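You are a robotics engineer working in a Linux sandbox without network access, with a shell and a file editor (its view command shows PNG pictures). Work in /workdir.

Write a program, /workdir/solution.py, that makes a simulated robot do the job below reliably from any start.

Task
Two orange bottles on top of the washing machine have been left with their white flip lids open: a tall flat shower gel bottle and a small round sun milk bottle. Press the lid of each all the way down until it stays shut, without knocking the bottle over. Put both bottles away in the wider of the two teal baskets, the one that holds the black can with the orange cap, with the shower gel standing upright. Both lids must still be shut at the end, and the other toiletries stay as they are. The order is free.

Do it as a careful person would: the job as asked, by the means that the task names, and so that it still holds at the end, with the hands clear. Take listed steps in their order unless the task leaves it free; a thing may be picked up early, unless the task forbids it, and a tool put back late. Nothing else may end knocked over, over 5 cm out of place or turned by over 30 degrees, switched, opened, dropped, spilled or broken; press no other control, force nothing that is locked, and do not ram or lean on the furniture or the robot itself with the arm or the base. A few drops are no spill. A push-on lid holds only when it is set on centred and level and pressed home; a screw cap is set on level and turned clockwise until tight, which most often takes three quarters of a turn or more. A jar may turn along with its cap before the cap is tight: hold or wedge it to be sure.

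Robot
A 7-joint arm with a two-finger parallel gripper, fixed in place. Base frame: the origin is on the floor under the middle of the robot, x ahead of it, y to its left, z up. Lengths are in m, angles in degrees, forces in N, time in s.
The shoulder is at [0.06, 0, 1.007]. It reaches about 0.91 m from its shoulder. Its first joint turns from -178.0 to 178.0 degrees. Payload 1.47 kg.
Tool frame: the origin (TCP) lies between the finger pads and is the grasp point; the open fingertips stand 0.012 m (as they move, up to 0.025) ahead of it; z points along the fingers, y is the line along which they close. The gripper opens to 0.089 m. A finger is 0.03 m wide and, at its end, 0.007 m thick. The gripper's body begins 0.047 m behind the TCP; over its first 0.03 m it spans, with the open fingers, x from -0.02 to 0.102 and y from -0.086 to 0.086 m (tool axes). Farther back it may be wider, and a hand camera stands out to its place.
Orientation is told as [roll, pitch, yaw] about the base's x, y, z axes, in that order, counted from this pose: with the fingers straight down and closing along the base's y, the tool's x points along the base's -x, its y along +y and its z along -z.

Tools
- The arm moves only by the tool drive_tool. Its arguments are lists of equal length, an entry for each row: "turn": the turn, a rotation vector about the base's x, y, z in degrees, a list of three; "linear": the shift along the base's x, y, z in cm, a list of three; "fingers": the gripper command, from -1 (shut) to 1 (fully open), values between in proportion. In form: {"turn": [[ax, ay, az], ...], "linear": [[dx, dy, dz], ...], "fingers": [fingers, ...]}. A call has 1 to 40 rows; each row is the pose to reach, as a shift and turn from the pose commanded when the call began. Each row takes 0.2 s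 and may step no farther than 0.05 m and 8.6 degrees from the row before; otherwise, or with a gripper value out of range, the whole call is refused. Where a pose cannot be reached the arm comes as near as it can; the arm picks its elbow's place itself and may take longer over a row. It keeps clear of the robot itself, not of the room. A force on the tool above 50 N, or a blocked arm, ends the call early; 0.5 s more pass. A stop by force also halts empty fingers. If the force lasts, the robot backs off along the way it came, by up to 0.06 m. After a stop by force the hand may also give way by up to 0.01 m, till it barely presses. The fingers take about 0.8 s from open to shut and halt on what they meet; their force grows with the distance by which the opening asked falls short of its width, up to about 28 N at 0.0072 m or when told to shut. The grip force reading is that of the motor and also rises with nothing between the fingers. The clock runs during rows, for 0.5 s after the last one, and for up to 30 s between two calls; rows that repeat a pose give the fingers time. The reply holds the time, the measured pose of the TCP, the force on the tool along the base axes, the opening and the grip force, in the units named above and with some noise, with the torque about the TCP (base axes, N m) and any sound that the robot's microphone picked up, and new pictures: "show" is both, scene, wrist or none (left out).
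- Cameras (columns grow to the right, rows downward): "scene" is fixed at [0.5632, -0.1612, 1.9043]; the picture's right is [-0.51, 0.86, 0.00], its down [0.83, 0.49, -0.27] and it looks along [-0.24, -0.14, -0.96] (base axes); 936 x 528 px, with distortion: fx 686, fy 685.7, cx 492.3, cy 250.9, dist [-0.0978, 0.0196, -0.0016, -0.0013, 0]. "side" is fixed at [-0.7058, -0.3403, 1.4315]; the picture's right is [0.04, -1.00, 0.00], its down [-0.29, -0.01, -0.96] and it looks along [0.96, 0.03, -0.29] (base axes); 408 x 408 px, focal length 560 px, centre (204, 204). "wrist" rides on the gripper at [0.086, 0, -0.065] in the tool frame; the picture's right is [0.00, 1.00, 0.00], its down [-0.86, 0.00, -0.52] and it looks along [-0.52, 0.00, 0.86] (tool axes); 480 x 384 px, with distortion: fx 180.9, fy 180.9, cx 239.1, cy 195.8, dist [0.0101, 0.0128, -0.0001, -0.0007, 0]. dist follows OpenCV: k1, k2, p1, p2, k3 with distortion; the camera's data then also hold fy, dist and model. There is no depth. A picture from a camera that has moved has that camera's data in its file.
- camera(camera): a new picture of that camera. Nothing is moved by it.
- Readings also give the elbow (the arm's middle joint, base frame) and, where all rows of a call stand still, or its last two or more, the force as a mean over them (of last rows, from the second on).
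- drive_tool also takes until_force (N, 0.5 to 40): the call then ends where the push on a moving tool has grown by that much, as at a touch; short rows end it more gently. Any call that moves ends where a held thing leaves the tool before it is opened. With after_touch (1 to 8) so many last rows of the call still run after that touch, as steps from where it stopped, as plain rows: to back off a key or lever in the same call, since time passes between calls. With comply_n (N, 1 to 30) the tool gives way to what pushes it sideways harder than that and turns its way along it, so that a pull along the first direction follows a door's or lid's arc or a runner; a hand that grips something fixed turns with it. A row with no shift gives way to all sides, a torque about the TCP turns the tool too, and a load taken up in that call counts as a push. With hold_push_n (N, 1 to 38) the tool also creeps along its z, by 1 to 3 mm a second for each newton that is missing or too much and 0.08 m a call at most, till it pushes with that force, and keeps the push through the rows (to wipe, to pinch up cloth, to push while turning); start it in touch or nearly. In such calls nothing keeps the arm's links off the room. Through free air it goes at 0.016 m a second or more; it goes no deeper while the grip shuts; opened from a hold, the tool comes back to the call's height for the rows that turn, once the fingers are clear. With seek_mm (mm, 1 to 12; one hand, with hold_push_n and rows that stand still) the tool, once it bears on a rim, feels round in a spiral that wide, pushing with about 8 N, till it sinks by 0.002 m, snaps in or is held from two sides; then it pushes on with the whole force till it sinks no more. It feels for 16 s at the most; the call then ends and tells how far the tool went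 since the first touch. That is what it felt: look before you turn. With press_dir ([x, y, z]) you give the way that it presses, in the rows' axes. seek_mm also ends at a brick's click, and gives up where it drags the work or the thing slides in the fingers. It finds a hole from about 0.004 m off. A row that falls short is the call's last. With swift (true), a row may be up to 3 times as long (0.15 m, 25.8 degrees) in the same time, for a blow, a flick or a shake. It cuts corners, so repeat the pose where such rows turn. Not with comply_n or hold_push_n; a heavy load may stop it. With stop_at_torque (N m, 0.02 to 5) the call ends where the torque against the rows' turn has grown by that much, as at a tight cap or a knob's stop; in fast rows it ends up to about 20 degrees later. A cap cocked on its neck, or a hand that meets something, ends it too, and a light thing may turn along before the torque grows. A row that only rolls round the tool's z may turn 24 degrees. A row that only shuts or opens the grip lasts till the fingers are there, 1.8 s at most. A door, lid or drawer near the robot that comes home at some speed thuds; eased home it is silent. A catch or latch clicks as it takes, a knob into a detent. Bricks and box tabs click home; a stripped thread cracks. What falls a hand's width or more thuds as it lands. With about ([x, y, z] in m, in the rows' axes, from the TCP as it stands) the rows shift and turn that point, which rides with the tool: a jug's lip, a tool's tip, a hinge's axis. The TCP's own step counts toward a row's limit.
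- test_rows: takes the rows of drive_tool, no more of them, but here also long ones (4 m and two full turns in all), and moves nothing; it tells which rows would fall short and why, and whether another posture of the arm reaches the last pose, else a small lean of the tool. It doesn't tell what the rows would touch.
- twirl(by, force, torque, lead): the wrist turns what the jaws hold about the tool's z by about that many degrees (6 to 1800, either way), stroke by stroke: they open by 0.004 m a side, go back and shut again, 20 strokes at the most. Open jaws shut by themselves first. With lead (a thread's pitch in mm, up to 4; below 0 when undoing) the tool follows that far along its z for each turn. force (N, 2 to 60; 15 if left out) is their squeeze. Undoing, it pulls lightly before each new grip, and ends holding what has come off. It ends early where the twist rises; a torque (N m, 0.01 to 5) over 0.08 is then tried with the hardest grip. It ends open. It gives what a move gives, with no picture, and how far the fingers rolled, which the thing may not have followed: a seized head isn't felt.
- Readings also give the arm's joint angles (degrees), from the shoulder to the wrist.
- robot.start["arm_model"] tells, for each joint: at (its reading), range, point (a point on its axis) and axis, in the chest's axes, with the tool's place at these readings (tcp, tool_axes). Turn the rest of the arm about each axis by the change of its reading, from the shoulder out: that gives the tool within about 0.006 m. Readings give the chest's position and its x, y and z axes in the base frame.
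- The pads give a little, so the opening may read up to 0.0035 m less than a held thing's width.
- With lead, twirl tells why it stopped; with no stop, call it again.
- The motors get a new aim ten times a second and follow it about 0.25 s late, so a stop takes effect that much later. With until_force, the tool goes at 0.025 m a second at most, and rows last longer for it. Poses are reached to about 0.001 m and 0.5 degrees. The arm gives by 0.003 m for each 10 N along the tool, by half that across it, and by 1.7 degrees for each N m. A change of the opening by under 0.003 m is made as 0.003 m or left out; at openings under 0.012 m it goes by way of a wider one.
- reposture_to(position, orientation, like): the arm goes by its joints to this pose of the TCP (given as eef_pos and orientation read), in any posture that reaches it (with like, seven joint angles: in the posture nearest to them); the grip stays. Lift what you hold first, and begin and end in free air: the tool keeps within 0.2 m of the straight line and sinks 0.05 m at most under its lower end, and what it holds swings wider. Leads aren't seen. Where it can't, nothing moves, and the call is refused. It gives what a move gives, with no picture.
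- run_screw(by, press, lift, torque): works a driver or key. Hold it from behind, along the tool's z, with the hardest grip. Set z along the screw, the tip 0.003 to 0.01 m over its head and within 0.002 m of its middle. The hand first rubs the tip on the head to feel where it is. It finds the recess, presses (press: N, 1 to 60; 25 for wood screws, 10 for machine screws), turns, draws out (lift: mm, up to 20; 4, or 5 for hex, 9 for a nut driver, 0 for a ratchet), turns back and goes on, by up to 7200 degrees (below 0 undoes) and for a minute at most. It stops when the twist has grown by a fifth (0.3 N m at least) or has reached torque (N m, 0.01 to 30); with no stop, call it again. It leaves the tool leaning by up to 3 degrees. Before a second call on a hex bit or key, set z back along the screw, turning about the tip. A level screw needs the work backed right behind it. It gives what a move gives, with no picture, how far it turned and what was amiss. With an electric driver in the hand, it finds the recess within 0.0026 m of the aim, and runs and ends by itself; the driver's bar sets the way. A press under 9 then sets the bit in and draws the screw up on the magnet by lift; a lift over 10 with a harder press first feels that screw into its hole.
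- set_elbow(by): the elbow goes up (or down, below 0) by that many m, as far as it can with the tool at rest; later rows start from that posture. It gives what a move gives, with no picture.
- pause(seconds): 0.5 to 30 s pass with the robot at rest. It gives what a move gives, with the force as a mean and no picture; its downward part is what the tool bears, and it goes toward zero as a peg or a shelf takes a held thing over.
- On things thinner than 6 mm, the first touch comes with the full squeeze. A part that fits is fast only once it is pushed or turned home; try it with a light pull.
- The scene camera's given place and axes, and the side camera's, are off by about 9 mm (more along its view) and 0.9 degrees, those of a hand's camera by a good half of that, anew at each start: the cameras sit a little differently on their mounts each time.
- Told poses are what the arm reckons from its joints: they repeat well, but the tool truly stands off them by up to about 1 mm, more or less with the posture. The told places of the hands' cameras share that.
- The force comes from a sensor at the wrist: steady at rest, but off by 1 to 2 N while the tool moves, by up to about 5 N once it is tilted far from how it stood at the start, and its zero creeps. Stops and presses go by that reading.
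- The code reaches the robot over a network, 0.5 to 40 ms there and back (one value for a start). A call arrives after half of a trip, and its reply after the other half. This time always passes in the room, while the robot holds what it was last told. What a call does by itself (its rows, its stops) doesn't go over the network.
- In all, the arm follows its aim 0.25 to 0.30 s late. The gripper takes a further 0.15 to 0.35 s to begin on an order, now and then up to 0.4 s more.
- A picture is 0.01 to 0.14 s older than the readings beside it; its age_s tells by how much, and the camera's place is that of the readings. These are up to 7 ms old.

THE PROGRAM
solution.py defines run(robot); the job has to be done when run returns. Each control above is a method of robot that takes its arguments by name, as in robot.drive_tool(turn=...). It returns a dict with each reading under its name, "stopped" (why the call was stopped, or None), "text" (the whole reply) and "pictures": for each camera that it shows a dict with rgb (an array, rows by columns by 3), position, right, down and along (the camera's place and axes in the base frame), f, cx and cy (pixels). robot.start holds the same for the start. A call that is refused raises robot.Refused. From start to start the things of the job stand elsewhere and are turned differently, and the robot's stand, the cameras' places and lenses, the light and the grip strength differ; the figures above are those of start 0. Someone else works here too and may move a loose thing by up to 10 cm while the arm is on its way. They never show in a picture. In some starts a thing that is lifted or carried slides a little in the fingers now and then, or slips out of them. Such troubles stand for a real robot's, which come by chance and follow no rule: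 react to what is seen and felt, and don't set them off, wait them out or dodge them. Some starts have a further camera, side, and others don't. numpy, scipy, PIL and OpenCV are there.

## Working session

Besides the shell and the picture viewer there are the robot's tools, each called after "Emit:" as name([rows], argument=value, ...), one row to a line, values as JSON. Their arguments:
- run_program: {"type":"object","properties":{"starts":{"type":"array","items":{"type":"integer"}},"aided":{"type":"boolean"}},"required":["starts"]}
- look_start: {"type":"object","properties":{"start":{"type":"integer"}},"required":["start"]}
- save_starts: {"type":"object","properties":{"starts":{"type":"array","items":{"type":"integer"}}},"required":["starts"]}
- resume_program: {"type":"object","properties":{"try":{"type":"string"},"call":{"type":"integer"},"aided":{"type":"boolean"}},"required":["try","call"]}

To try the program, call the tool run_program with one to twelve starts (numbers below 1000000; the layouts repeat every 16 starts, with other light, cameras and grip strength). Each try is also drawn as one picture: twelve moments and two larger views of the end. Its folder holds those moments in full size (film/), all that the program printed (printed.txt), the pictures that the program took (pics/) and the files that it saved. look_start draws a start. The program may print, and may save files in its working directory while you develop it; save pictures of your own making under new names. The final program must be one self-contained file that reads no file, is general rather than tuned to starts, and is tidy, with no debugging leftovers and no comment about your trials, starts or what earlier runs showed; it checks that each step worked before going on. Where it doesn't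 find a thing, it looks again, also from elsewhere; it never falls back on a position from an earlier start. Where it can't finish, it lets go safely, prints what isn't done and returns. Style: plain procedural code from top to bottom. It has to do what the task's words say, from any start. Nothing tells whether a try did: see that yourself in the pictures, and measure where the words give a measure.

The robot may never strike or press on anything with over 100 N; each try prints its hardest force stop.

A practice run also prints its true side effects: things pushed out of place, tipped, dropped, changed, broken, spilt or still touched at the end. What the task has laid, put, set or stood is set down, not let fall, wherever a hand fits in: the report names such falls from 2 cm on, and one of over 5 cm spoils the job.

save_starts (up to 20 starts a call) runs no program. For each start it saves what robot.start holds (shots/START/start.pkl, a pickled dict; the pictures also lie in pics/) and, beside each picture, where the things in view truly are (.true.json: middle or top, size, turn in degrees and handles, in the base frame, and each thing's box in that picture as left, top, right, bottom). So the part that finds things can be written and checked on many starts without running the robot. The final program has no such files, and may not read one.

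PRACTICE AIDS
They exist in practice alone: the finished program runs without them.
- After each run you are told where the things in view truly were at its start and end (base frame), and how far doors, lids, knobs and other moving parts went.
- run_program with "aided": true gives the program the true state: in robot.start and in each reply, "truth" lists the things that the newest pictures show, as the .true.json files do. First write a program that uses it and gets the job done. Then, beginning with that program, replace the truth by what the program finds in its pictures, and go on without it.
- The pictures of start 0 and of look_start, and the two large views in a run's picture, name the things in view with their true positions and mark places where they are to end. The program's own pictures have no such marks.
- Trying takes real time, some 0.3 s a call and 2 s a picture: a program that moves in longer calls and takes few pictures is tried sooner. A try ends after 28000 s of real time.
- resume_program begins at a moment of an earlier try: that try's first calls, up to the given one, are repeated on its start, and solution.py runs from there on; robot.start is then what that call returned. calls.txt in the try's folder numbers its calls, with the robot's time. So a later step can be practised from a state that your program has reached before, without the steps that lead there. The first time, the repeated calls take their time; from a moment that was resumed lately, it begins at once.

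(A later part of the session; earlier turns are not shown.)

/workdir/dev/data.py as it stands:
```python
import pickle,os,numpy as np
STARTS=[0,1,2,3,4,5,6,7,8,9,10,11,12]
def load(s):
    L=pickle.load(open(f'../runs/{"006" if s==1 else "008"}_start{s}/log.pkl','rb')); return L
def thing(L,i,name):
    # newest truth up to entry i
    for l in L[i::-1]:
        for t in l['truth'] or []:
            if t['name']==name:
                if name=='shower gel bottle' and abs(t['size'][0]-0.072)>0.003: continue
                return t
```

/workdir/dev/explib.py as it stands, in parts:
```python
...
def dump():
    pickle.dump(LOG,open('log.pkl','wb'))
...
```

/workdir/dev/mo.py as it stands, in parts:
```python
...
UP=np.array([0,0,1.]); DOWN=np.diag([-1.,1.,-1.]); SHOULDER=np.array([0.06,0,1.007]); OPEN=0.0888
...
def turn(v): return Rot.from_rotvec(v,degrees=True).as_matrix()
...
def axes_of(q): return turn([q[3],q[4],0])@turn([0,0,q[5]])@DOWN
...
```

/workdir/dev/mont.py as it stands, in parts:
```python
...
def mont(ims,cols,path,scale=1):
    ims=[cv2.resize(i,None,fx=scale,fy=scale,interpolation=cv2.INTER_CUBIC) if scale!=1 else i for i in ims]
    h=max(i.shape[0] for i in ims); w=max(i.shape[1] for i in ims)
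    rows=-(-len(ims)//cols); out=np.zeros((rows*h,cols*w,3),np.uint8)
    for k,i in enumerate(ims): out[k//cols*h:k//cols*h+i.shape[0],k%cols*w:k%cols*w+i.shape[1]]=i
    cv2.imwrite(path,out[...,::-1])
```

View /tmp/a.png

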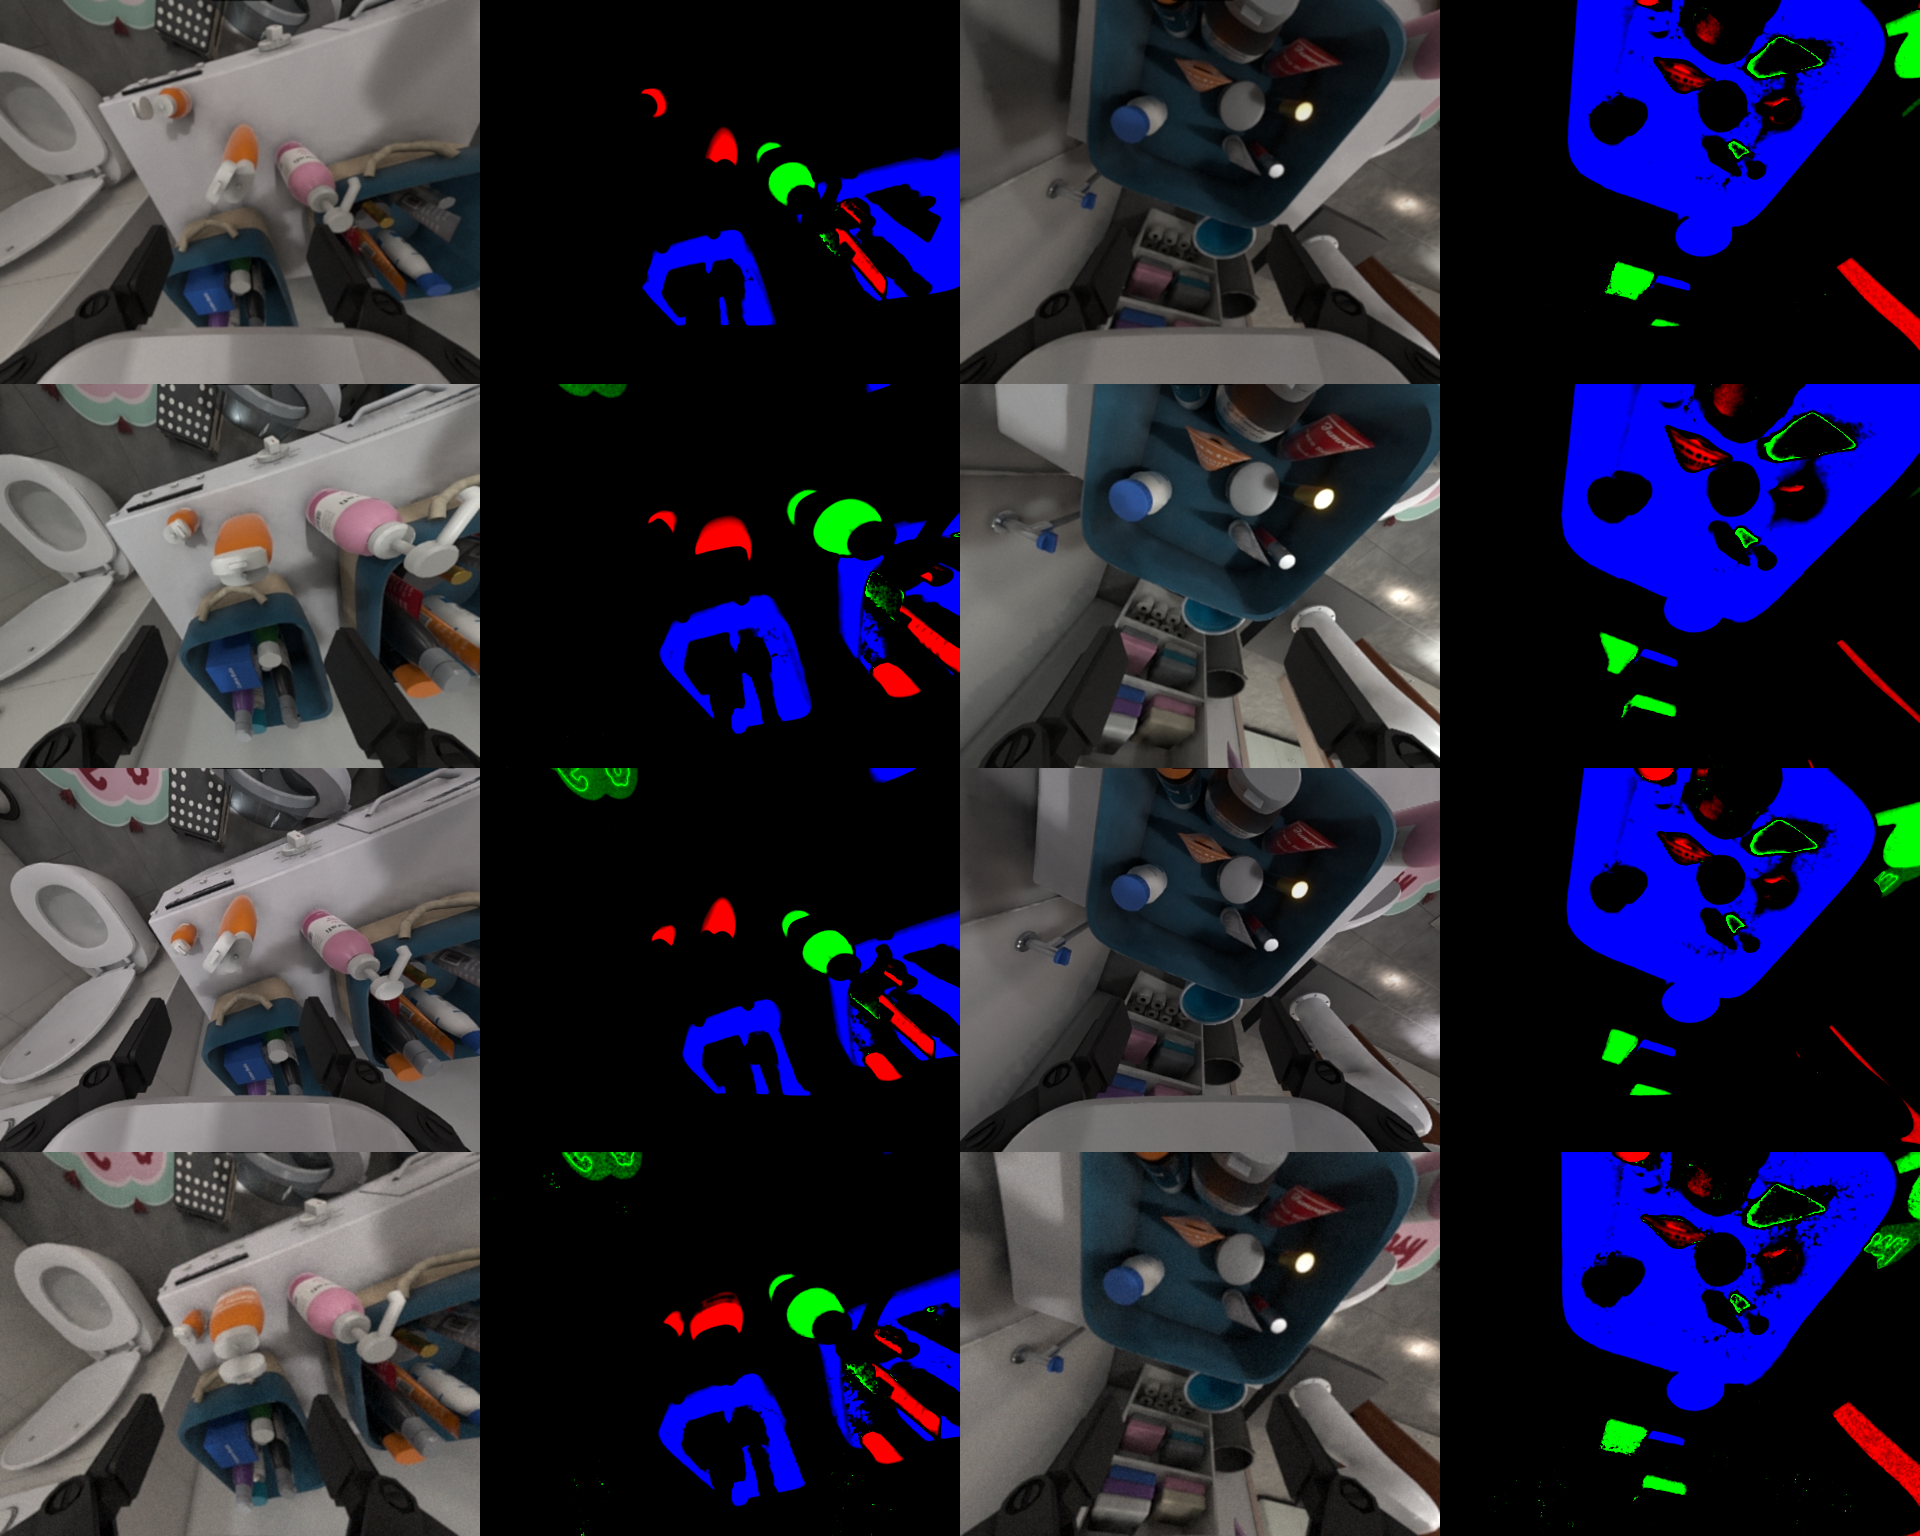

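```bash
cd /workdir/dev; cat > see.py <<'E'
import itertools
import cv2, numpy as np
from scipy.optimize import least_squares
from scipy.spatial.transform import Rotation
from mo import UP, DOWN, turn, unit, axes_of
TOP=0.85
def ramp(v,a,b): return np.clip((v-a)/(b-a),0,1)
def view_of(picture, tool=None):
    rgb=cv2.GaussianBlur(picture['rgb'].astype(np.float32),(0,0),0.6)
    flat=rgb.reshape(-1,3)[::7]; grey=flat[(np.ptp(flat,axis=1)<0.25*flat.max(1))&(flat.max(1)>40)]
    rgb/=np.median(grey/grey.mean(1,keepdims=True),axis=0)
    r,g,b=cv2.split(rgb)
    hue=(g-b)/np.maximum(r-b,1)
    v=dict(picture,tool=tool,rgb=rgb,raw=picture['rgb'])
    v['orange']=ramp((r-b)/(r+b+15),0.18,0.42)*ramp(hue,0.1,0.22)*ramp(hue,0.66,0.56)
    v['pink']=ramp((r-g)/(r+g+15),0.06,0.14)*ramp((b-g)/np.maximum(r-g,1),0.1,0.25)*ramp((r-b)/(r+b+15),0.02,0.06)
    r,g,b=cv2.split(cv2.GaussianBlur(rgb,(0,0),1.0))
    v['teal']=ramp((b-r)/(b+r+6),0.1,0.22)*ramp((g-r)/np.maximum(b-r,1),0.42,0.55)
    v['told']=np.array(picture['position'],float),np.array([picture['right'],picture['down'],picture['along']],float).T
    v['position'],v['axes']=v['told']
    return v
def remount(views,m):
    for v in views:
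        if v['tool'] is not None:
            v['position']=v['told'][0]+v['tool']@m[:3]; v['axes']=turn(v['tool']@m[3:])@v['told'][1]
def project(v,points):
    p=(points-v['position'])@v['axes']
    z=np.maximum(p[...,2],0.01); x=np.clip(p[...,0]/z,-2.2,2.2); y=np.clip(p[...,1]/z,-2.2,2.2)
    k1,k2,p1,p2,k3=v.get('dist',np.zeros(5)); r2=x*x+y*y; s=1+r2*(k1+r2*(k2+r2*k3))
    return np.stack([v['cx']+v['f']*(x*s+2*p1*x*y+p2*(r2+2*x*x)),v['cy']+v.get('fy',v['f'])*(y*s+2*p2*x*y+p1*(r2+2*y*y))],-1)
def features(v):
    grey=cv2.createCLAHE(2.0,(4,4)).apply(cv2.cvtColor(v['raw'],cv2.COLOR_RGB2GRAY))
    mask=np.full(grey.shape,255,np.uint8); mask[290:]=0; mask[215:,110:180]=0; mask[215:,295:370]=0
    kp,de=cv2.SIFT_create(contrastThreshold=0.015).detectAndCompute(grey,mask)
    K=np.array([[v['f'],0,v['cx']],[0,v.get('fy',v['f']),v['cy']],[0,0,1.]])
    n=cv2.undistortPoints(np.array([k.pt for k in kp])[:,None]-0.25,K,np.array(v.get('dist',np.zeros(5)),float))[:,0]
    n=np.c_[n,np.ones(len(n))]; return n/np.linalg.norm(n,axis=1)[:,None],de
def calibrate(views,verbose=False):
    F=[features(v) for v in views]; pairs=[]
    for i,j in itertools.combinations(range(len(views)),2):
        ms=[a for a,b in cv2.BFMatcher().knnMatch(F[i][1],F[j][1],k=2) if a.distance<0.8*b.distance]
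        if ms: pairs.append((views[i],views[j],F[i][0][[m.queryIdx for m in ms]],F[j][0][[m.trainIdx for m in ms]]))
    def res(m):
        remount(views,m); out=[]
        for v,w,a,b in pairs:
            a=a@v['axes'].T; b=b@w['axes'].T; t=w['position']-v['position']
            na=np.cross(t,a); nb=np.cross(t,b)
            out.append((na*b).sum(1)/np.sqrt((na*na+nb*nb).sum(1)+1e-12)*v['f'])
        return np.concatenate(out)
    m=np.zeros(6); prior=np.array([.004,.004,1e-5,.4,.4,.4])
    for gate,sc in((12,3),(5,1),(2,.4)):
        keep=np.abs(res(m))<gate
        m=least_squares(lambda m:np.r_[res(m)[keep],0.5*m/prior],m,loss='cauchy',f_scale=sc,x_scale=prior).x
    r=res(m)
    if verbose: print(len(keep),keep.sum(),np.median(np.abs(r[keep])).round(2),(m[:3]*1000).round(1),m[3:].round(2))
    return m
def rings(levels,power=2.):
    a=np.radians(np.arange(0,360,15)); c,s=np.cos(a),np.sin(a); k=(np.abs(c)**power+np.abs(s)**power)**(-1/power)
    return np.concatenate([np.c_[w*c*k,d*s*k,np.full(len(a),h)] for h,w,d in levels])
def window(v,points,margin):
    p=project(v,points); h,w=v['orange'].shape
    lo=np.clip(p.min(0)-margin,0,[w-2,h-2]).astype(int); hi=np.clip(p.max(0)+margin,lo+2,[w,h]).astype(int)
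    return lo,hi
def cover(v,points,box):
    lo,hi=box; im=np.zeros(((hi-lo)*3)[::-1],np.uint8)
    p=((project(v,points)-lo)*3+1)*16
    cv2.fillConvexPoly(im,cv2.convexHull(p.round().astype(np.int32)),255,cv2.LINE_8,4)
    return cv2.resize(im,tuple(hi-lo),interpolation=cv2.INTER_AREA)/np.float32(255)
E
cat > c2.py <<'E'
from data import *; from see import *
M={}
for s in STARTS:
    L=load(s); l=L[1]['pic']; print(s,round(l['f']),round(l['cx']),round(l['cy']),l['dist'],((l['position']-L[1]['q'][:3])@axes_of(L[1]['q'])).round(4),(l['along']@axes_of(L[1]['q'])).round(3))
    V=[view_of(l['pic'],axes_of(l['q'])) for l in L if l['cam']=='wrist' and l['tag'] in('gel_orbit','gel_pre','gel_basket','gel_half','gel_shut','small_orbit','small_basket')]
    M[s]=calibrate(V,True); calibrate(V[:7],True); calibrate(V[:5],True)
pickle.dump(M,open('M.pkl','wb'))
E
python c2.py; python - <<'E'
import pickle
s=pickle.load(open('/workdir/shots/0/start.pkl','rb')); print(s['arm_model'])
for k in range(16):
    s=pickle.load(open(f'/workdir/shots/{k}/start.pkl','rb')); print(k,s['eef_pos'],s['orientation'],s['joint angles'],s['chest position'],round(s['pictures']['wrist']['f']),s['pictures']['wrist']['rgb'].shape,s['pictures']['scene']['rgb'].shape)
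E
```

```text
0 181 239 196 [ 0.0101  0.0128 -0.0001 -0.0007  0.    ] [ 0.0864  0.0004 -0.064 ] [-0.518 -0.001  0.855]
9997 2741 0.2 [-1.3 -1.  -0. ] [-0.46 -0.01 -0.04]
932 251 0.26 [-0. -0.  0.] [-0.43 -0.02 -0.01]
390 101 0.38 [ 0.3 -2.  -0. ] [-0.53 -0.05  0.02]
1 181 239 196 [ 0.0101  0.0128 -0.0001 -0.0007  0.    ] [ 0.0872 -0.0001 -0.0639] [-0.519 -0.     0.855]
7079 2613 0.22 [ 3.8 -3.6 -0. ] [ 0.21  0.48 -0.04]
1281 338 0.25 [ 3.9 -4.   0. ] [0.16 0.47 0.04]
576 124 0.3 [-0.4 -1.   0. ] [0.59 1.47 0.01]
2 181 239 196 [ 0.0101  0.0128 -0.0001 -0.0007  0.    ] [ 0.0867 -0.0001 -0.0641] [-0.518  0.002  0.856]
9043 3019 0.24 [-5.7 -3.1  0. ] [-0.3   0.08 -0.24]
1462 447 0.22 [ 0.4 -2.1  0. ] [-0.26  0.05 -0.01]
675 210 0.32 [-0.4  0.8 -0. ] [0.03 0.99 0.  ]
3 181 239 196 [ 0.0101  0.0128 -0.0001 -0.0007  0.    ] [ 0.0866 -0.0004 -0.0641] [-0.516  0.001  0.856]
12281 3343 0.23 [-4.8 -3.1  0. ] [ 0.48 -0.6  -0.03]
1297 390 0.32 [-0.3 -2.8  0. ] [ 0.51 -0.49  0.02]
586 182 0.28 [-0.6 -2.6  0. ] [ 0.6  -0.22  0.03]
4 181 239 196 [ 0.0101  0.0128 -0.0001 -0.0007  0.    ] [ 0.0862 -0.0006 -0.0636] [-0.518 -0.001  0.855]
15186 3687 0.21 [ 2.8 -2.  -0. ] [-0.05 -0.06 -0.01]
1767 552 0.21 [-19.9  -0.8  -0. ] [-0.01  0.14 -0.02]
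778 219 0.24 [-0.2 -0.4 -0. ] [0.1  0.37 0.03]
5 181 239 196 [ 0.0101  0.0128 -0.0001 -0.0007  0.    ] [ 0.0868  0.0003 -0.0639] [-0.516 -0.     0.857]
14514 4734 0.17 [ 0.8  0.8 -0. ] [-0.41  0.15 -0.1 ]
1690 543 0.18 [ 0.6  0.  -0. ] [-0.46  0.08  0.  ]
778 240 0.23 [ 0.4  0.1 -0. ] [-0.47 -0.04 -0.01]
6 181 239 196 [ 0.0101  0.0128 -0.0001 -0.0007  0.    ] [ 0.086  -0.0007 -0.064 ] [-0.516  0.     0.857]
12434 4002 0.18 [-4.2 -5.8  0. ] [ 0.21 -0.21 -0.18]
1352 445 0.21 [-0.3 -4.6  0. ] [ 0.24 -0.11  0.02]
572 187 0.24 [-0.3 -4.2  0. ] [0.32 0.2  0.02]
7 181 239 196 [ 0.0101  0.0128 -0.0001 -0.0007  0.    ] [ 0.0864 -0.0007 -0.0642] [-0.516  0.002  0.857]
13625 3946 0.2 [ 5.1  3.  -0. ] [-0.34 -0.32  0.39]
1518 521 0.18 [-0.1  1.6  0. ] [-0.39 -0.43 -0.02]
690 234 0.13 [-0.1  1.4  0. ] [-0.45 -0.63 -0.01]
8 181 239 196 [ 0.0101  0.0128 -0.0001 -0.0007  0.    ] [ 0.086   0.0006 -0.0643] [-0.517 -0.002  0.856]
12963 3418 0.23 [ 1.1 -0.6  0. ] [-0.13 -0.58 -0.3 ]
1448 500 0.2 [0.3 0.6 0. ] [-0.09 -0.57 -0.01]
609 199 0.2 [-0.3 -0.4 -0. ] [-0.15 -0.79  0.  ]
9 181 239 196 [ 0.0101  0.0128 -0.0001 -0.0007  0.    ] [ 0.0868  0.0001 -0.0641] [-0.517 -0.     0.856]
6986 2071 0.18 [-2.9 -2.  -0. ] [ 0.18 -0.06  0.24]
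1765 561 0.21 [-0.2 -1.5  0. ] [ 0.2  -0.19  0.03]
760 210 0.25 [ 0.4 -2.8  0. ] [ 0.12 -0.28  0.03]
10 181 239 196 [ 0.0101  0.0128 -0.0001 -0.0007  0.    ] [ 0.0863 -0.0007 -0.0638] [-0.517 -0.001  0.856]
15050 3655 0.25 [2.6 2.2 0. ] [-0.01 -0.12 -0.21]
1673 518 0.2 [-0.6  2.1 -0. ] [-0.04 -0.22  0.  ]
717 210 0.18 [-0.1  3.1 -0. ] [ 0.03 -0.13 -0.01]
11 181 239 196 [ 0.0101  0.0128 -0.0001 -0.0007  0.    ] [ 0.0865  0.0005 -0.0645] [-0.516 -0.     0.856]
11646 2333 0.22 [-0.4 -5.6 -0. ] [ 0.13 -0.16  0.85]
1430 318 0.22 [-0.4 -5.7 -0. ] [0.19 0.03 0.03]
647 147 0.18 [-0.2 -7.1  0. ] [ 0.15 -0.01  0.03]
12 181 239 196 [ 0.0101  0.0128 -0.0001 -0.0007  0.    ] [ 0.0872 -0.0001 -0.0639] [-0.517 -0.001  0.856]
11686 4086 0.19 [-9.9  2.6  0. ] [ 0.31 -0.03 -0.41]
1369 554 0.2 [-0.8  3.5 -0. ] [ 0.33  0.01 -0.03]
539 199 0.2 [-46.6   1.8   0. ] [ 0.35 -0.05 -0.01]
{'at': [-71.39, -14.09, 0.33, 89.66, 0.05, 104.43, 108.96], 'range': [[-175.0, 175.0], [-116.0, 118.0], [-175.0, 175.0], [-3.0, 181.0], [-175.0, 175.0], [-95.0, 178.0], [-175.0, 175.0]], 'point': [[0.06, 0.0, 0.0], [0.06, 0.0, 0.0], [0.0372, 0.0676, 0.2842], [0.0538, 0.0194, 0.297], [0.1553, -0.276, 0.4574], [0.1553, -0.276, 0.4574], [0.18, -0.3479, 0.3604]], 'axis': [[0.0, 0.0, 1.0], [0.9477, 0.3191, 0.0], [-0.0777, 0.2307, 0.9699], [0.9459, 0.3244, -0.0014], [0.3145, -0.916, 0.2492], [0.9458, 0.3246, -0.0005], [-0.0005, -0.0002, -1.0]], 'slides': [False, False, False, False, False, False, False], 'tcp': [0.1799, -0.3479, 0.2106], 'tool_axes': [[-1.0, 0.0004, 0.0005], [0.0004, 1.0, -0.0002], [-0.0005, -0.0002, -1.0]]}
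0 [0.1797, -0.3479, 1.2177] [0.0, 0.0, 0.0] [-71.4, -14.1, 0.3, 89.7, 0.1, 104.4, 109.0] [0.0, -0.0001, 1.007] 181 (384, 480, 3) (528, 936, 3)
1 [0.3309, -0.2515, 1.2495] [0.0, 0.0, 0.0] [-21.7, -10.8, -17.0, 79.9, -3.4, 110.5, 140.4] [0.0001, -0.0001, 1.007] 181 (384, 480, 3) (528, 936, 3)
2 [0.3761, -0.1096, 1.2565] [0.1, 0.0, 0.1] [-115.1, -40.6, 45.1, 80.6, 34.4, 125.2, 123.7] [0.0, 0.0, 1.007] 181 (384, 480, 3) (528, 936, 3)
3 [0.3388, -0.1967, 1.2572] [0.0, 0.0, 0.0] [-34.7, -14.6, -0.3, 82.6, -0.1, 112.0, 144.9] [-0.0, -0.0, 1.0071] 181 (384, 480, 3) (528, 936, 3)
4 [0.0783, -0.3542, 1.2301] [-0.1, -0.2, -0.1] [-87.2, -15.4, 0.1, 88.5, 0.2, 106.7, 93.0] [0.0001, -0.0002, 1.0069] 181 (384, 480, 3) (528, 936, 3)
5 [0.3409, -0.1454, 1.211] [0.0, 0.0, 0.1] [-96.7, -37.6, 37.7, 97.7, 23.8, 111.9, 124.1] [-0.0, 0.0002, 1.0068] 181 (384, 480, 3) (528, 936, 3)
6 [0.0802, -0.3957, 1.2351] [0.0, 0.0, 0.0] [-86.6, -6.8, -0.5, 79.2, 0.0, 107.7, 93.0] [0.0001, 0.0, 1.0071] 181 (384, 480, 3) (528, 936, 3)
7 [0.1379, -0.2887, 1.2833] [0.0, 0.1, -0.1] [-74.5, -18.5, -0.1, 80.6, -0.2, 117.9, 105.3] [-0.0001, 0.0001, 1.0069] 181 (384, 480, 3) (528, 936, 3)
8 [0.1942, -0.3036, 1.2406] [0.0, 0.1, -0.1] [-66.0, -18.3, 0.0, 89.1, -0.1, 109.2, 114.1] [0.0001, 0.0001, 1.0071] 181 (384, 480, 3) (528, 936, 3)
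9 [0.2947, -0.1257, 1.2782] [0.0, 0.0, -0.1] [-94.9, -34.8, 30.7, 85.1, 20.6, 124.0, 123.1] [-0.0, 0.0001, 1.0071] 181 (384, 480, 3) (528, 936, 3)
10 [0.1636, -0.2754, 1.275] [-0.1, 0.0, 0.0] [-67.7, -20.7, -1.1, 84.3, -0.4, 116.3, 111.1] [-0.0, 0.0001, 1.007] 181 (384, 480, 3) (528, 936, 3)
11 [0.1903, -0.3423, 1.2355] [0.0, 0.0, 0.0] [-69.3, -12.6, 0.1, 85.0, 0.0, 107.6, 110.9] [0.0001, -0.0001, 1.0072] 181 (384, 480, 3) (528, 936, 3)
12 [0.2249, -0.3212, 1.2342] [0.0, 0.0, 0.0] [-62.8, -13.7, 0.0, 86.3, 0.0, 107.5, 117.2] [0.0001, 0.0002, 1.007] 181 (384, 480, 3) (528, 936, 3)
13 [0.3621, -0.2471, 1.1879] [0.0, 0.0, -0.1] [-37.4, -12.5, -1.5, 93.4, -0.4, 99.0, 141.1] [-0.0002, -0.0001, 1.0071] 181 (384, 480, 3) (528, 936, 3)
14 [0.1793, -0.4269, 1.1909] [0.0, 0.0, 0.0] [-73.5, -1.9, -0.8, 81.8, 0.0, 100.0, 105.7] [0.0001, 0.0001, 1.0071] 181 (384, 480, 3) (528, 936, 3)
15 [0.0724, -0.3849, 1.2142] [0.0, 0.0, -0.1] [-87.1, -11.2, -0.8, 87.6, -0.2, 103.6, 92.1] [0.0, 0.0001, 1.0069] 181 (384, 480, 3) (528, 936, 3)
```

```bash
cd /workdir/dev; sed -i 's/prior=np.array(\[.004,.004,1e-5,.4,.4,.4\])/prior=np.array([.005,.005,.005,.4,.4,.4])/' see.py; cat > c3.py <<'E'
from data import *; from see import *; from mont import mont
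import time
NAMES={'gel':'shower gel bottle','small':'travel bottle'}
def parts(kind,P):
    if kind=='gel':
        lv=[(0,P[0],P[1]),(0.01,0.036,0.0185),(P[2],0.036,0.0185),(P[3],P[4],P[5]),(P[6],0.022,0.012)]
        body=rings(lv,P[7]); upper=rings([(0.085,0.036,0.0185)]+lv[2:],P[7])
        cap=rings([(P[6],P[8],P[9]),(0.162,P[8],P[9])],P[7]); lid=rings([(0,P[8],P[9]),(0.0115,P[8],P[9])],P[7]); H=0.163
    else:
        lv=[(0,0.017,0.017),(0.006,0.019,0.019),(P[10],0.019,0.019),(P[11],P[12],P[12]),(P[13],0.012,0.012)]
        body=rings(lv); upper=rings([(0.04,0.019,0.019)]+lv[2:]); cap=rings([(P[13],P[14],P[14]),(0.082,P[14],P[14])]); lid=rings([(0,P[14],P[14]),(0.0115,P[14],P[14])]); H=0.083
    return body,upper,cap,lid,H
def placed(kind,P,x,y,yaw,angle):
    body,upper,cap,lid,H=parts(kind,P)
    # local: x along hinge, -y closing direction
    lid=(lid+[0,-0.012,0])@turn([-angle,0,0]).T+[0,0.012,H]
    R=turn([0,0,yaw]); return [p@R.T+[x,y,TOP] for p in(body,upper,cap,lid)]
def resid(v,box,pl):
    body,upper,cap,lid=[cover(v,p,box) for p in pl]
    o=v['orange'][box[0][1]:box[1][1],box[0][0]:box[1][0]]; free=(1-cap)*(1-lid)
    return (o-np.clip(o,cv2.GaussianBlur(upper*free,(0,0),0.8),cv2.GaussianBlur(body*free,(0,0),0.8)))
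P=np.array([0.033,0.016,0.11,0.13,0.031,0.0155,0.144,2.6,0.022,0.012,0.055,0.062,0.017,0.067,0.012])
SC=np.array([1e-3]*7+[0.2]+[1e-3]*7)
def gn(f,x,sc,it=6):
    x=np.array(x,float)
    for k in range(it):
        r=f(x); J=np.stack([(f(x+np.eye(len(x))[i]*sc[i]*0.5)-f(x-np.eye(len(x))[i]*sc[i]*0.5)) for i in range(len(x))],1)
        d=-np.linalg.solve(J.T@J+0.3*np.eye(len(x)),J.T@r); d*=min(1,4/np.abs(d).max()); x+=d*sc
        if np.abs(d).max()<0.03: break
    return x
if __name__=='__main__':
  D={}; M={}
  for s in STARTS:
    L=load(s); V=[]; obs=[]
    for i,l in enumerate(L):
        if l['cam']=='wrist' and l['tag'] in('gel_orbit','gel_pre','gel_basket','gel_half','gel_shut','small_orbit','small_basket','small_pre','gel_pregrasp','small_pregrasp'):
            v=view_of(l['pic'],axes_of(l['q'])); V.append(v); k,tag=l['tag'].split('_')
            if tag in('orbit','pre','pregrasp'):
                t=thing(L,i,NAMES[k]); pose=(*t['centre'][:2],t['yaw'],0 if tag=='pregrasp' else 100)
                if t['tilt']==0 and abs(t['foot_top_z'][0]-0.85)<0.002: obs.append([v,None,k,pose])
    M[s]=calibrate(V)
    for o in obs: o[1]=window(o[0],np.concatenate(placed(o[2],P,*o[3])[:1]),5)
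    D[s]=V,obs
  M0={s:m.copy() for s,m in M.items()}
  for it in range(3):
    for s in STARTS:
        V,obs=D[s]
        def f(x):
            remount(V,np.r_[x,M[s][3:]]); return np.concatenate([resid(v,b,placed(k,P,*p)).ravel() for v,b,k,p in obs])
        M[s][:3]=gn(f,M[s][:3],np.full(3,1e-3)); r=f(M[s][:3])
        if it==2: print(s,(M0[s][:3]*1000).round(1),(M[s][:3]*1000).round(1),M[s][3:].round(2),(r@r/len(obs)).round(1))
    P=gn(lambda P:np.concatenate([resid(v,b,placed(k,P,*p)).ravel() for s in STARTS for v,b,k,p in D[s][1]]),P,SC,3); print(P.round(4).tolist())
  pickle.dump(M,open('M.pkl','wb'))
  ims=[]
  for s in(3,10,6):
    for v,b,k,p in D[s][1]:
        r=resid(v,b,placed(k,P,*p)); c=v['raw'][b[0][1]:b[1][1],b[0][0]:b[1][0]].astype(float)*0.5
        c[...,1]+=np.maximum(r,0)*255; c[...,2]+=np.maximum(-r,0)*255; ims.append(cv2.resize(np.clip(c,0,255).astype(np.uint8),None,fx=2.5,fy=2.5))
  mont(ims,10,'/tmp/a.png')
E
time python c3.py
```

```text
[0.0335, 0.0173, 0.104, 0.1324, 0.0315, 0.0161, 0.1501, 2.1224, 0.0249, 0.0144, 0.0439, 0.06, 0.0161, 0.0703, 0.0136]
[0.0349, 0.0182, 0.103, 0.1355, 0.031, 0.0159, 0.1505, 2.1376, 0.0253, 0.0149, 0.0402, 0.0574, 0.0166, 0.0701, 0.0139]
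0 [-1.2 -0.9 -8.6] [  7.6  -1.1 -31.4] [-0.45  0.01 -0.05] 30.6
1 [  3.2  -2.7 -10.8] [ 13.7  -3.6 -24.8] [ 0.25  0.51 -0.01] 32.1
2 [-6.7 -3.  13.4] [ 1.5 -2.9 -6. ] [-0.3   0.01 -0.13] 50.8
3 [-4.8 -3.3  8.6] [ 2.8 -4.2 -7.2] [ 0.47 -0.66 -0.15] 55.8
4 [ 2.3 -2.  -6. ] [ 11.   -2.2 -29.2] [-0.05  0.   -0.  ] 53.2
5 [ 1.3  0.7 -6.6] [  6.9   0.8 -19.1] [-0.42  0.09 -0.1 ] 48.4
6 [-4.  -5.7  0.8] [  3.6  -6.7 -18.6] [ 0.21 -0.22 -0.15] 35.9
7 [  5.2   2.6 -10.4] [ 14.6   2.5 -32.1] [-0.36 -0.29  0.2 ] 51.2
8 [ 1.4 -0.6  1.3] [  8.8  -0.7 -16.7] [-0.13 -0.6  -0.25] 41.9
9 [-2.  -1.7 -5.8] [  5.5  -2.5 -21.7] [ 0.19 -0.08  0.21] 26.7
10 [2.8 2.5 1.6] [ 10.3   2.9 -15.8] [-0.01 -0.16 -0.08] 32.6
11 [ 0.3 -5.4 -6.4] [  5.7  -7.  -16.6] [ 0.15 -0.15  0.86] 37.7
12 [-10.    2.8   3.9] [ -4.1   3.1 -13.2] [ 0.32 -0.06 -0.32] 29.1
[0.0391, 0.0232, 0.1031, 0.1353, 0.0311, 0.016, 0.1501, 2.1145, 0.0255, 0.015, 0.0399, 0.0574, 0.0166, 0.0696, 0.014]
real	2m49.100s
user	3m45.798s
sys	0m7.889s
```

View /tmp/a.png

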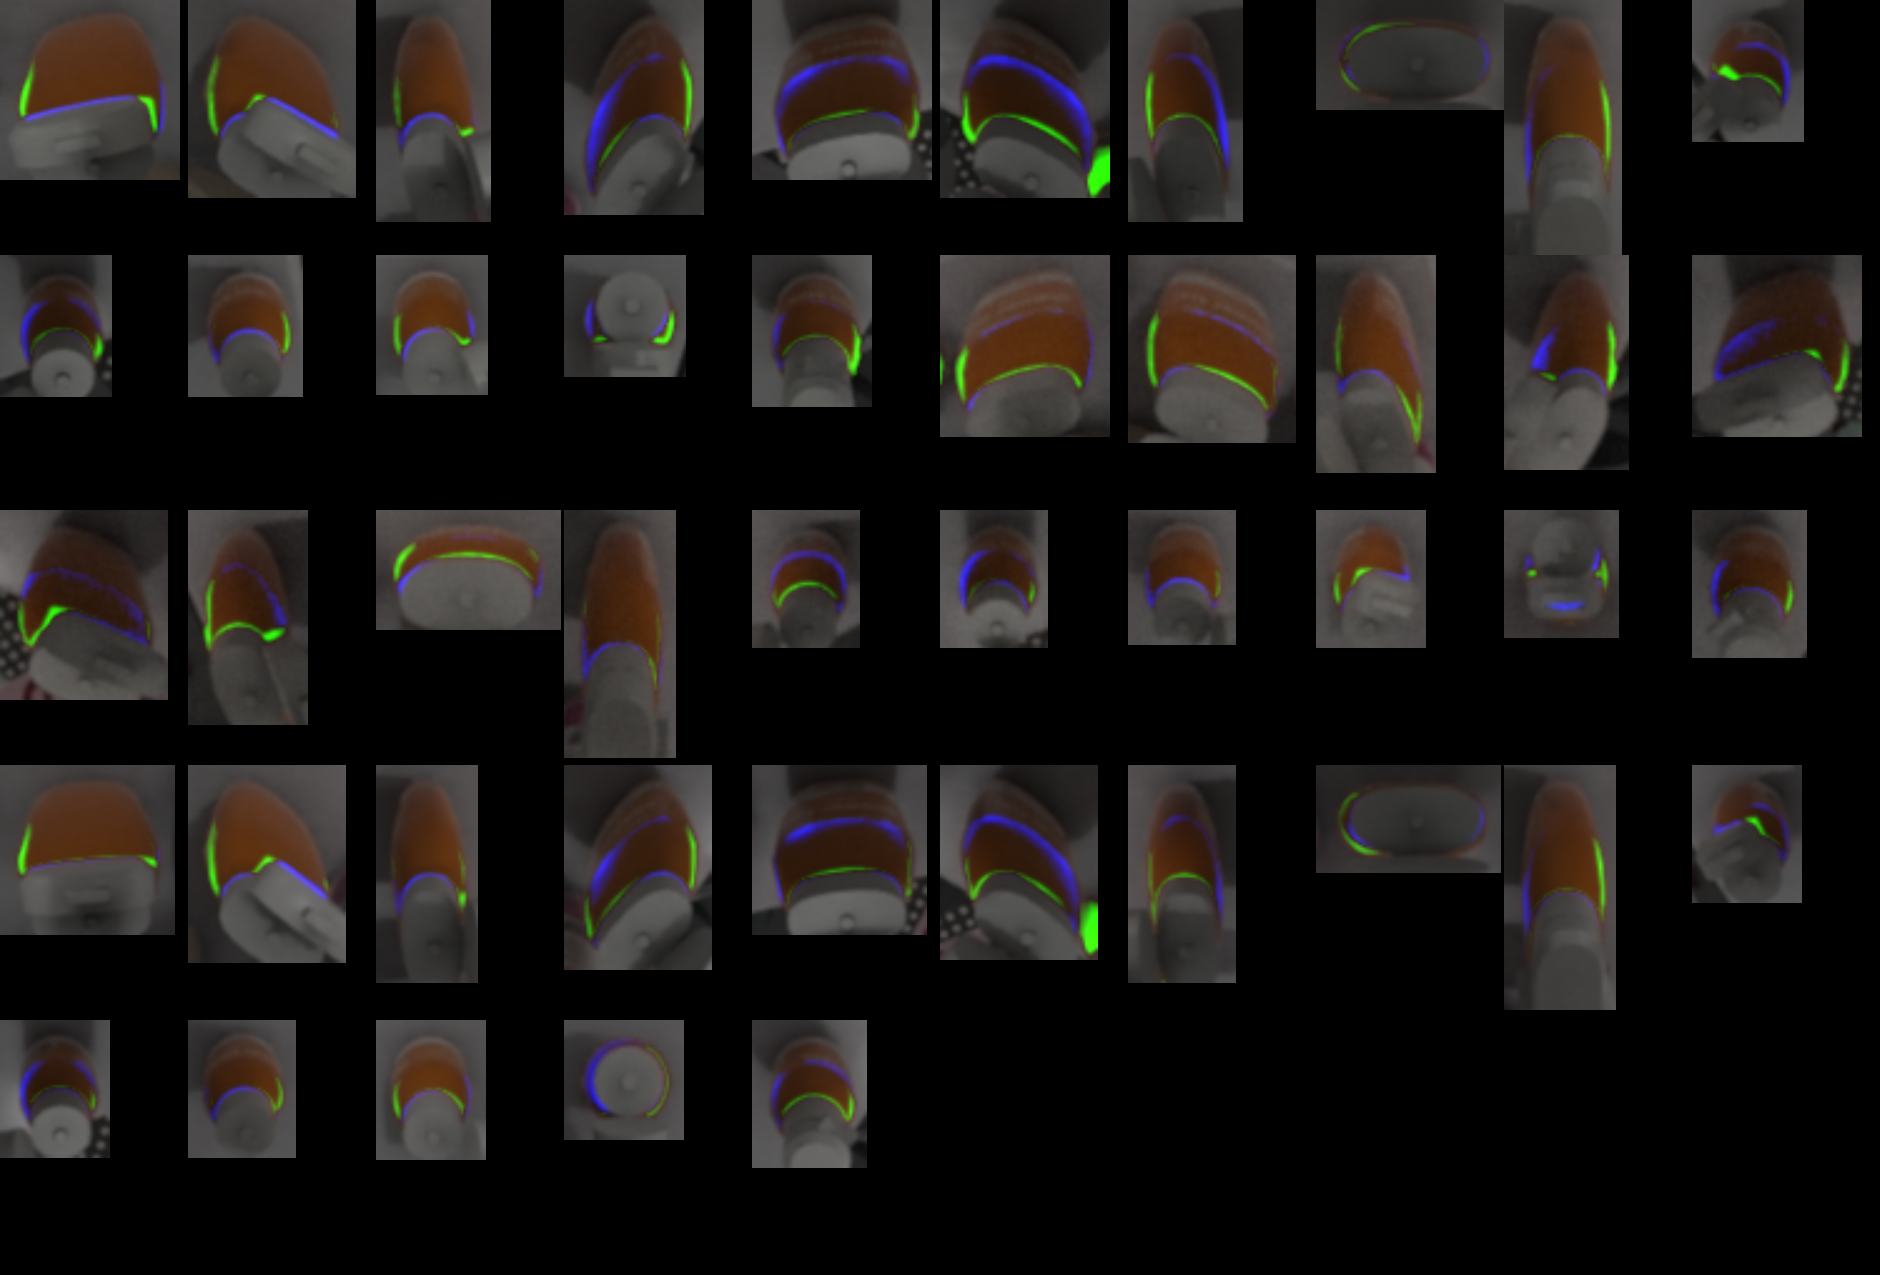

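```bash
cd /workdir/dev; cat > v4.py <<'E'
from data import *; from see import *; from mont import mont
ims=[]
for s in (0,2,3,7,10,12):
    L=load(s); G=np.array([cv2.cvtColor(l['pic']['rgb'],cv2.COLOR_RGB2GRAY) for l in L if l['tag']=='gel_orbit'])
    m=np.sort(G,axis=0)[-1][180:,60:420]
    ims.append(np.dstack([np.clip(m*2.0,0,255).astype(np.uint8)]*3))
mont(ims,2,'/tmp/a.png',2)
E
python v4.py
```

```text
(no output)
```

View /tmp/a.png

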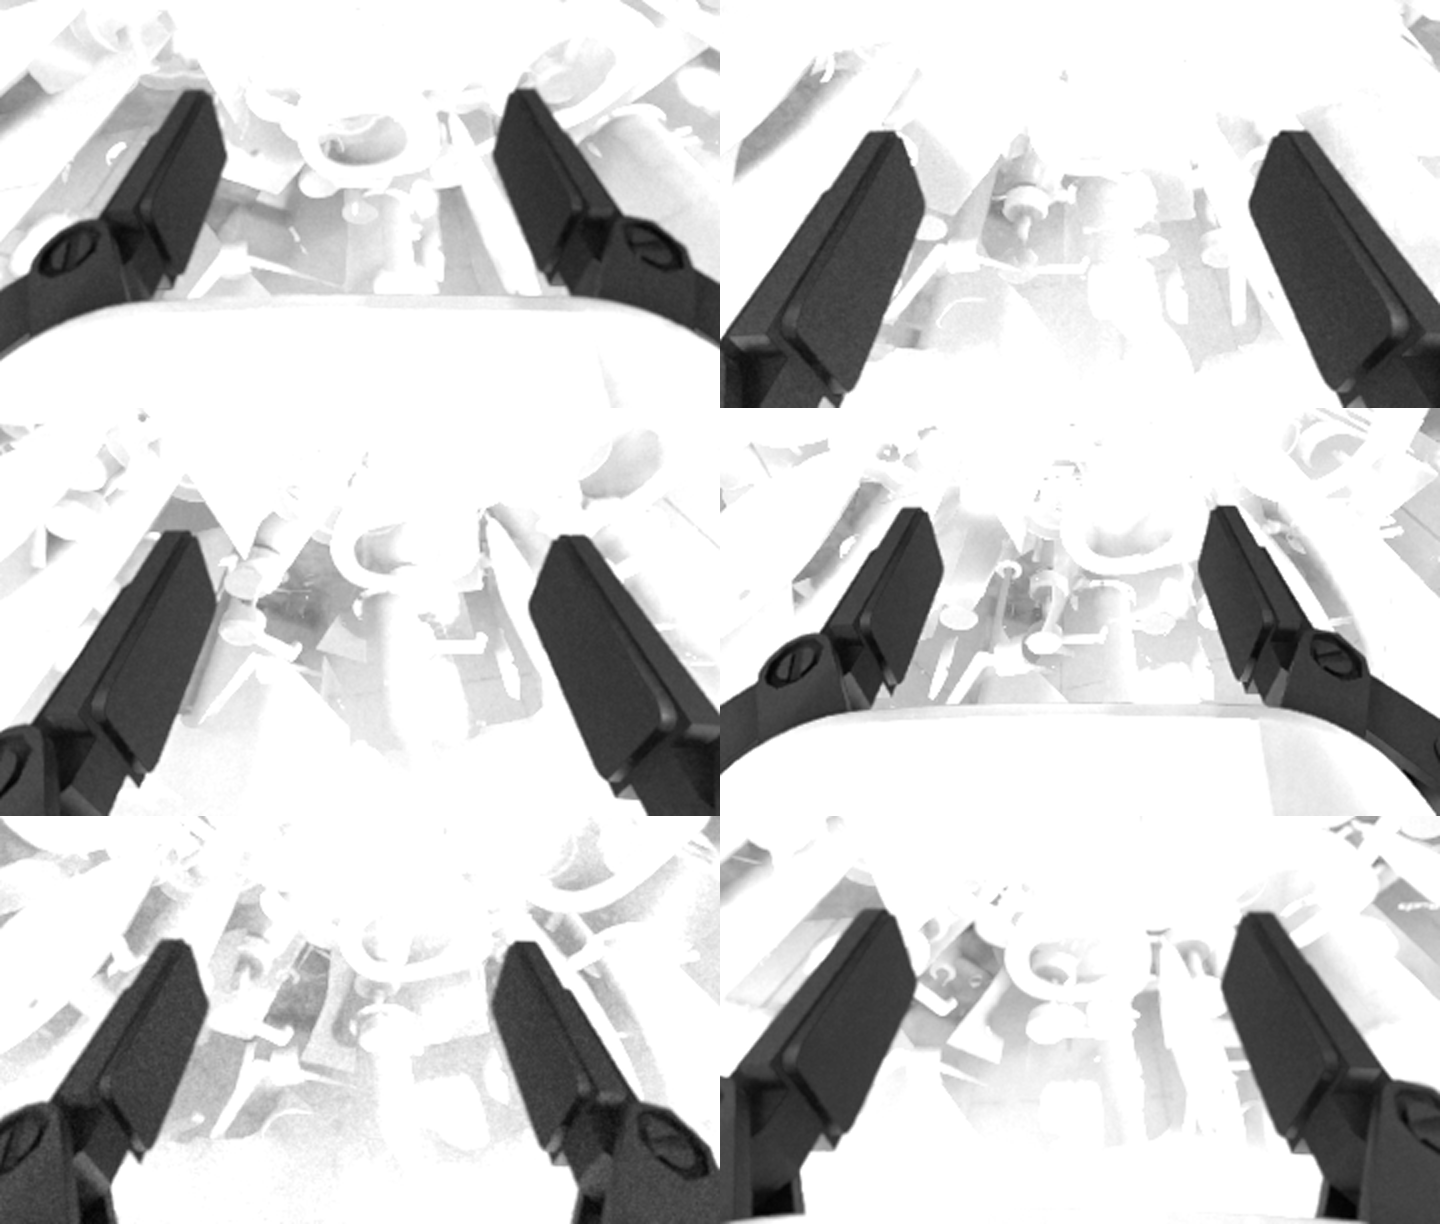

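```bash
cd /workdir/dev; cat > c4.py <<'E'
from data import *; from see import *
def fingertips(views):
    bright=np.max([v['rgb'].mean(2) for v in views],axis=0)
    bright=cv2.resize(bright,None,fx=4,fy=4,interpolation=cv2.INTER_CUBIC); v=views[0]; found=[]
    for side in(-1,1):
        col,row=(project(v,v['tcp']+v['tool']@[0,side*0.045,-0.008])*4).astype(int)
        near=bright[row-80:row+80,col-80:col+80]; level=np.percentile(near,12)
        dark=cv2.morphologyEx((bright<1.5*level+8).astype(np.uint8),cv2.MORPH_OPEN,np.ones((9,9),np.uint8))
        n,lab=cv2.connectedComponents(dark)
        k=np.bincount(lab[row-80:row+80,col-80:col+80].ravel())[1:].argmax()+1
        r,c=np.nonzero(lab==k); c=c[r<r.min()+240]
        found+=[((c.max()+0.5 if side<0 else c.min()-0.5)-1.5)/4,(r.min()-2)/4]
    return np.array(found)
if __name__=='__main__':
  D={}
  for s in STARTS:
    L=load(s); V=[]; O=[]
    for l in L:
        if l['cam']=='wrist' and l['tag'] in('gel_orbit','gel_pre','gel_basket','gel_half','gel_shut','small_orbit','small_basket','small_pre','gel_swung','small_swung','gel_around','small_around'):
            v=view_of(l['pic'],axes_of(l['q'])); v['tcp']=l['q'][:3]; V.append(v)
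            if l['tag']=='gel_orbit': O.append(v)
    f=fingertips(O); f2=fingertips(O[:4]); m=calibrate(V); D[s]=(O[0],f,m); print(s,f,f2-f,(m[:3]*1000).round(1),m[3:].round(2))
  def pred(v,x):
    p=project(v,v['tcp']+np.array([[x[0],-0.0444,0.011],[x[1],-0.048,0.011],[x[0],0.0444,0.011],[x[1],0.048,0.011]])@v['tool'].T)
    return np.array([p[0,0],p[1,1],p[2,0],p[3,1]])
  x=least_squares(lambda x:np.concatenate([pred(v,x)-f for v,f,m in D.values()]),[-0.013,0.013]).x; print(x)
  for s,(v,f,m) in D.items():
    e=pred(v,x)-f
    def g(t): remount([v],np.r_[t,m[3:]]); return pred(v,x)-f
    t=least_squares(g,m[:3]); print(s,e.round(1),((t.x-m[:3])*1000).round(1),t.fun.round(1))
  pickle.dump({s:d[2] for s,d in D.items()},open('Msift.pkl','wb'))
E
time python c4.py
```

```text
0 [172.   225.25 307.   224.75] [ 0.   -0.25  0.    0.  ] [-1.3 -1.1 -9.1] [-0.46  0.04 -0.08]
1 [178.75 237.   309.75 238.  ] [ 0.   -0.25  0.    0.  ] [ 6.1 -3.4 -7.1] [ 0.23  0.39 -0.16]
2 [161.5  245.5  324.75 245.5 ] [ 0.    0.   -0.5  -0.25] [-6.  -2.8 11.8] [-0.29 -0.01 -0.13]
3 [167.5 241.  324.5 243.5] [ 0.    0.   -1.25  0.  ] [-4.9 -3.2  9.3] [ 0.46 -0.66 -0.15]
4 [175.75 229.5  308.   229.5 ] [0.25 0.   0.   0.  ] [ 2.3 -1.9 -6.4] [-0.05  0.02 -0.  ]
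5 [170.5  229.5  303.25 229.  ] [ 0.    0.   -0.75  0.  ] [ 0.8  0.8 -7.7] [-0.42  0.14 -0.1 ]
6 [174.5  231.75 322.75 233.25] [ 0.    0.   -0.75 -0.25] [-4.1 -5.6  1.3] [ 0.21 -0.21 -0.12]
7 [170.5  230.   307.25 229.75] [ 0.25  0.   -0.25  0.  ] [  5.    2.6 -11.2] [-0.35 -0.27  0.21]
8 [168.25 236.5  309.75 237.75] [-0.25  0.   -0.25 -0.25] [ 1.2 -0.5  1.3] [-0.13 -0.59 -0.23]
9 [175.  228.  312.  228.5] [  0.    -0.5  -14.25   0.  ] [-1.8 -1.3 -4.9] [ 0.2  -0.11  0.3 ]
10 [163.   242.   306.   242.75] [ 0.25  0.   -1.   -0.25] [2.6 2.5 1.8] [-0.01 -0.13 -0.03]
11 [180.   234.75 323.5  233.5 ] [ 0.5  0.  -0.5  0. ] [-0.5 -5.4 -4.2] [ 0.16 -0.12  0.72]
12 [157.25 226.25 311.   228.25] [6.75 0.25 0.   0.  ] [-9.9  2.8  4. ] [ 0.32 -0.07 -0.34]
[-0.0069089   0.01419497]
0 [-0.4 -0.6 -0.7 -0.8] [ 0.2 -0.3  0.4] [ 0.   0.1 -0.  -0.1]
1 [-0.6  0.6  0.8  0.4] [ 0.6  0.  -1.1] [-0.   0.1  0.  -0.1]
2 [ 0.3  0.  -0.7 -0.5] [-0.4 -0.1  0.5] [ 0.   0.2  0.  -0.2]
3 [-0.  -0.5  0.4 -1.7] [0.7 0.1 0.1] [-0.   0.6  0.  -0.6]
4 [-0.8  2.7  2.8  2.8] [ 0.8  0.6 -3.3] [-0.  -0.1 -0.   0.1]
5 [-1.8  0.9  0.3  0.7] [ 0.9 -0.5 -1.7] [ 0.   0.1 -0.  -0.1]
6 [ 1.2  0.1  0.9 -0.7] [0.  0.6 0.2] [-0.   0.4  0.  -0.4]
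7 [ 0.5 -0.  -7.2 -1. ] [-4.5 -2.3  5.5] [ 0.   0.5 -0.  -0.5]
8 [-1.6  1.   0.3 -0.3] [ 0.9 -0.4 -1.2] [ 0.   0.7  0.  -0.7]
9 [-2.3  0.7 -0.3  0.1] [ 0.9 -0.9 -1.4] [ 0.   0.3  0.  -0.3]
10 [ 1.5  0.4  2.3 -0.6] [ 0.5  1.2 -0.4] [ 0.   0.5  0.  -0.5]
11 [-0.2 -3.9 -5.1 -3.8] [-0.8 -1.4  4. ] [-0.  -0.1  0.   0.1]
12 [-0.2  2.4  0.7  1.7] [-0.5  0.2 -1. ] [-0.   0.4  0.  -0.4]
real	2m0.872s
user	2m59.367s
sys	0m3.872s
```

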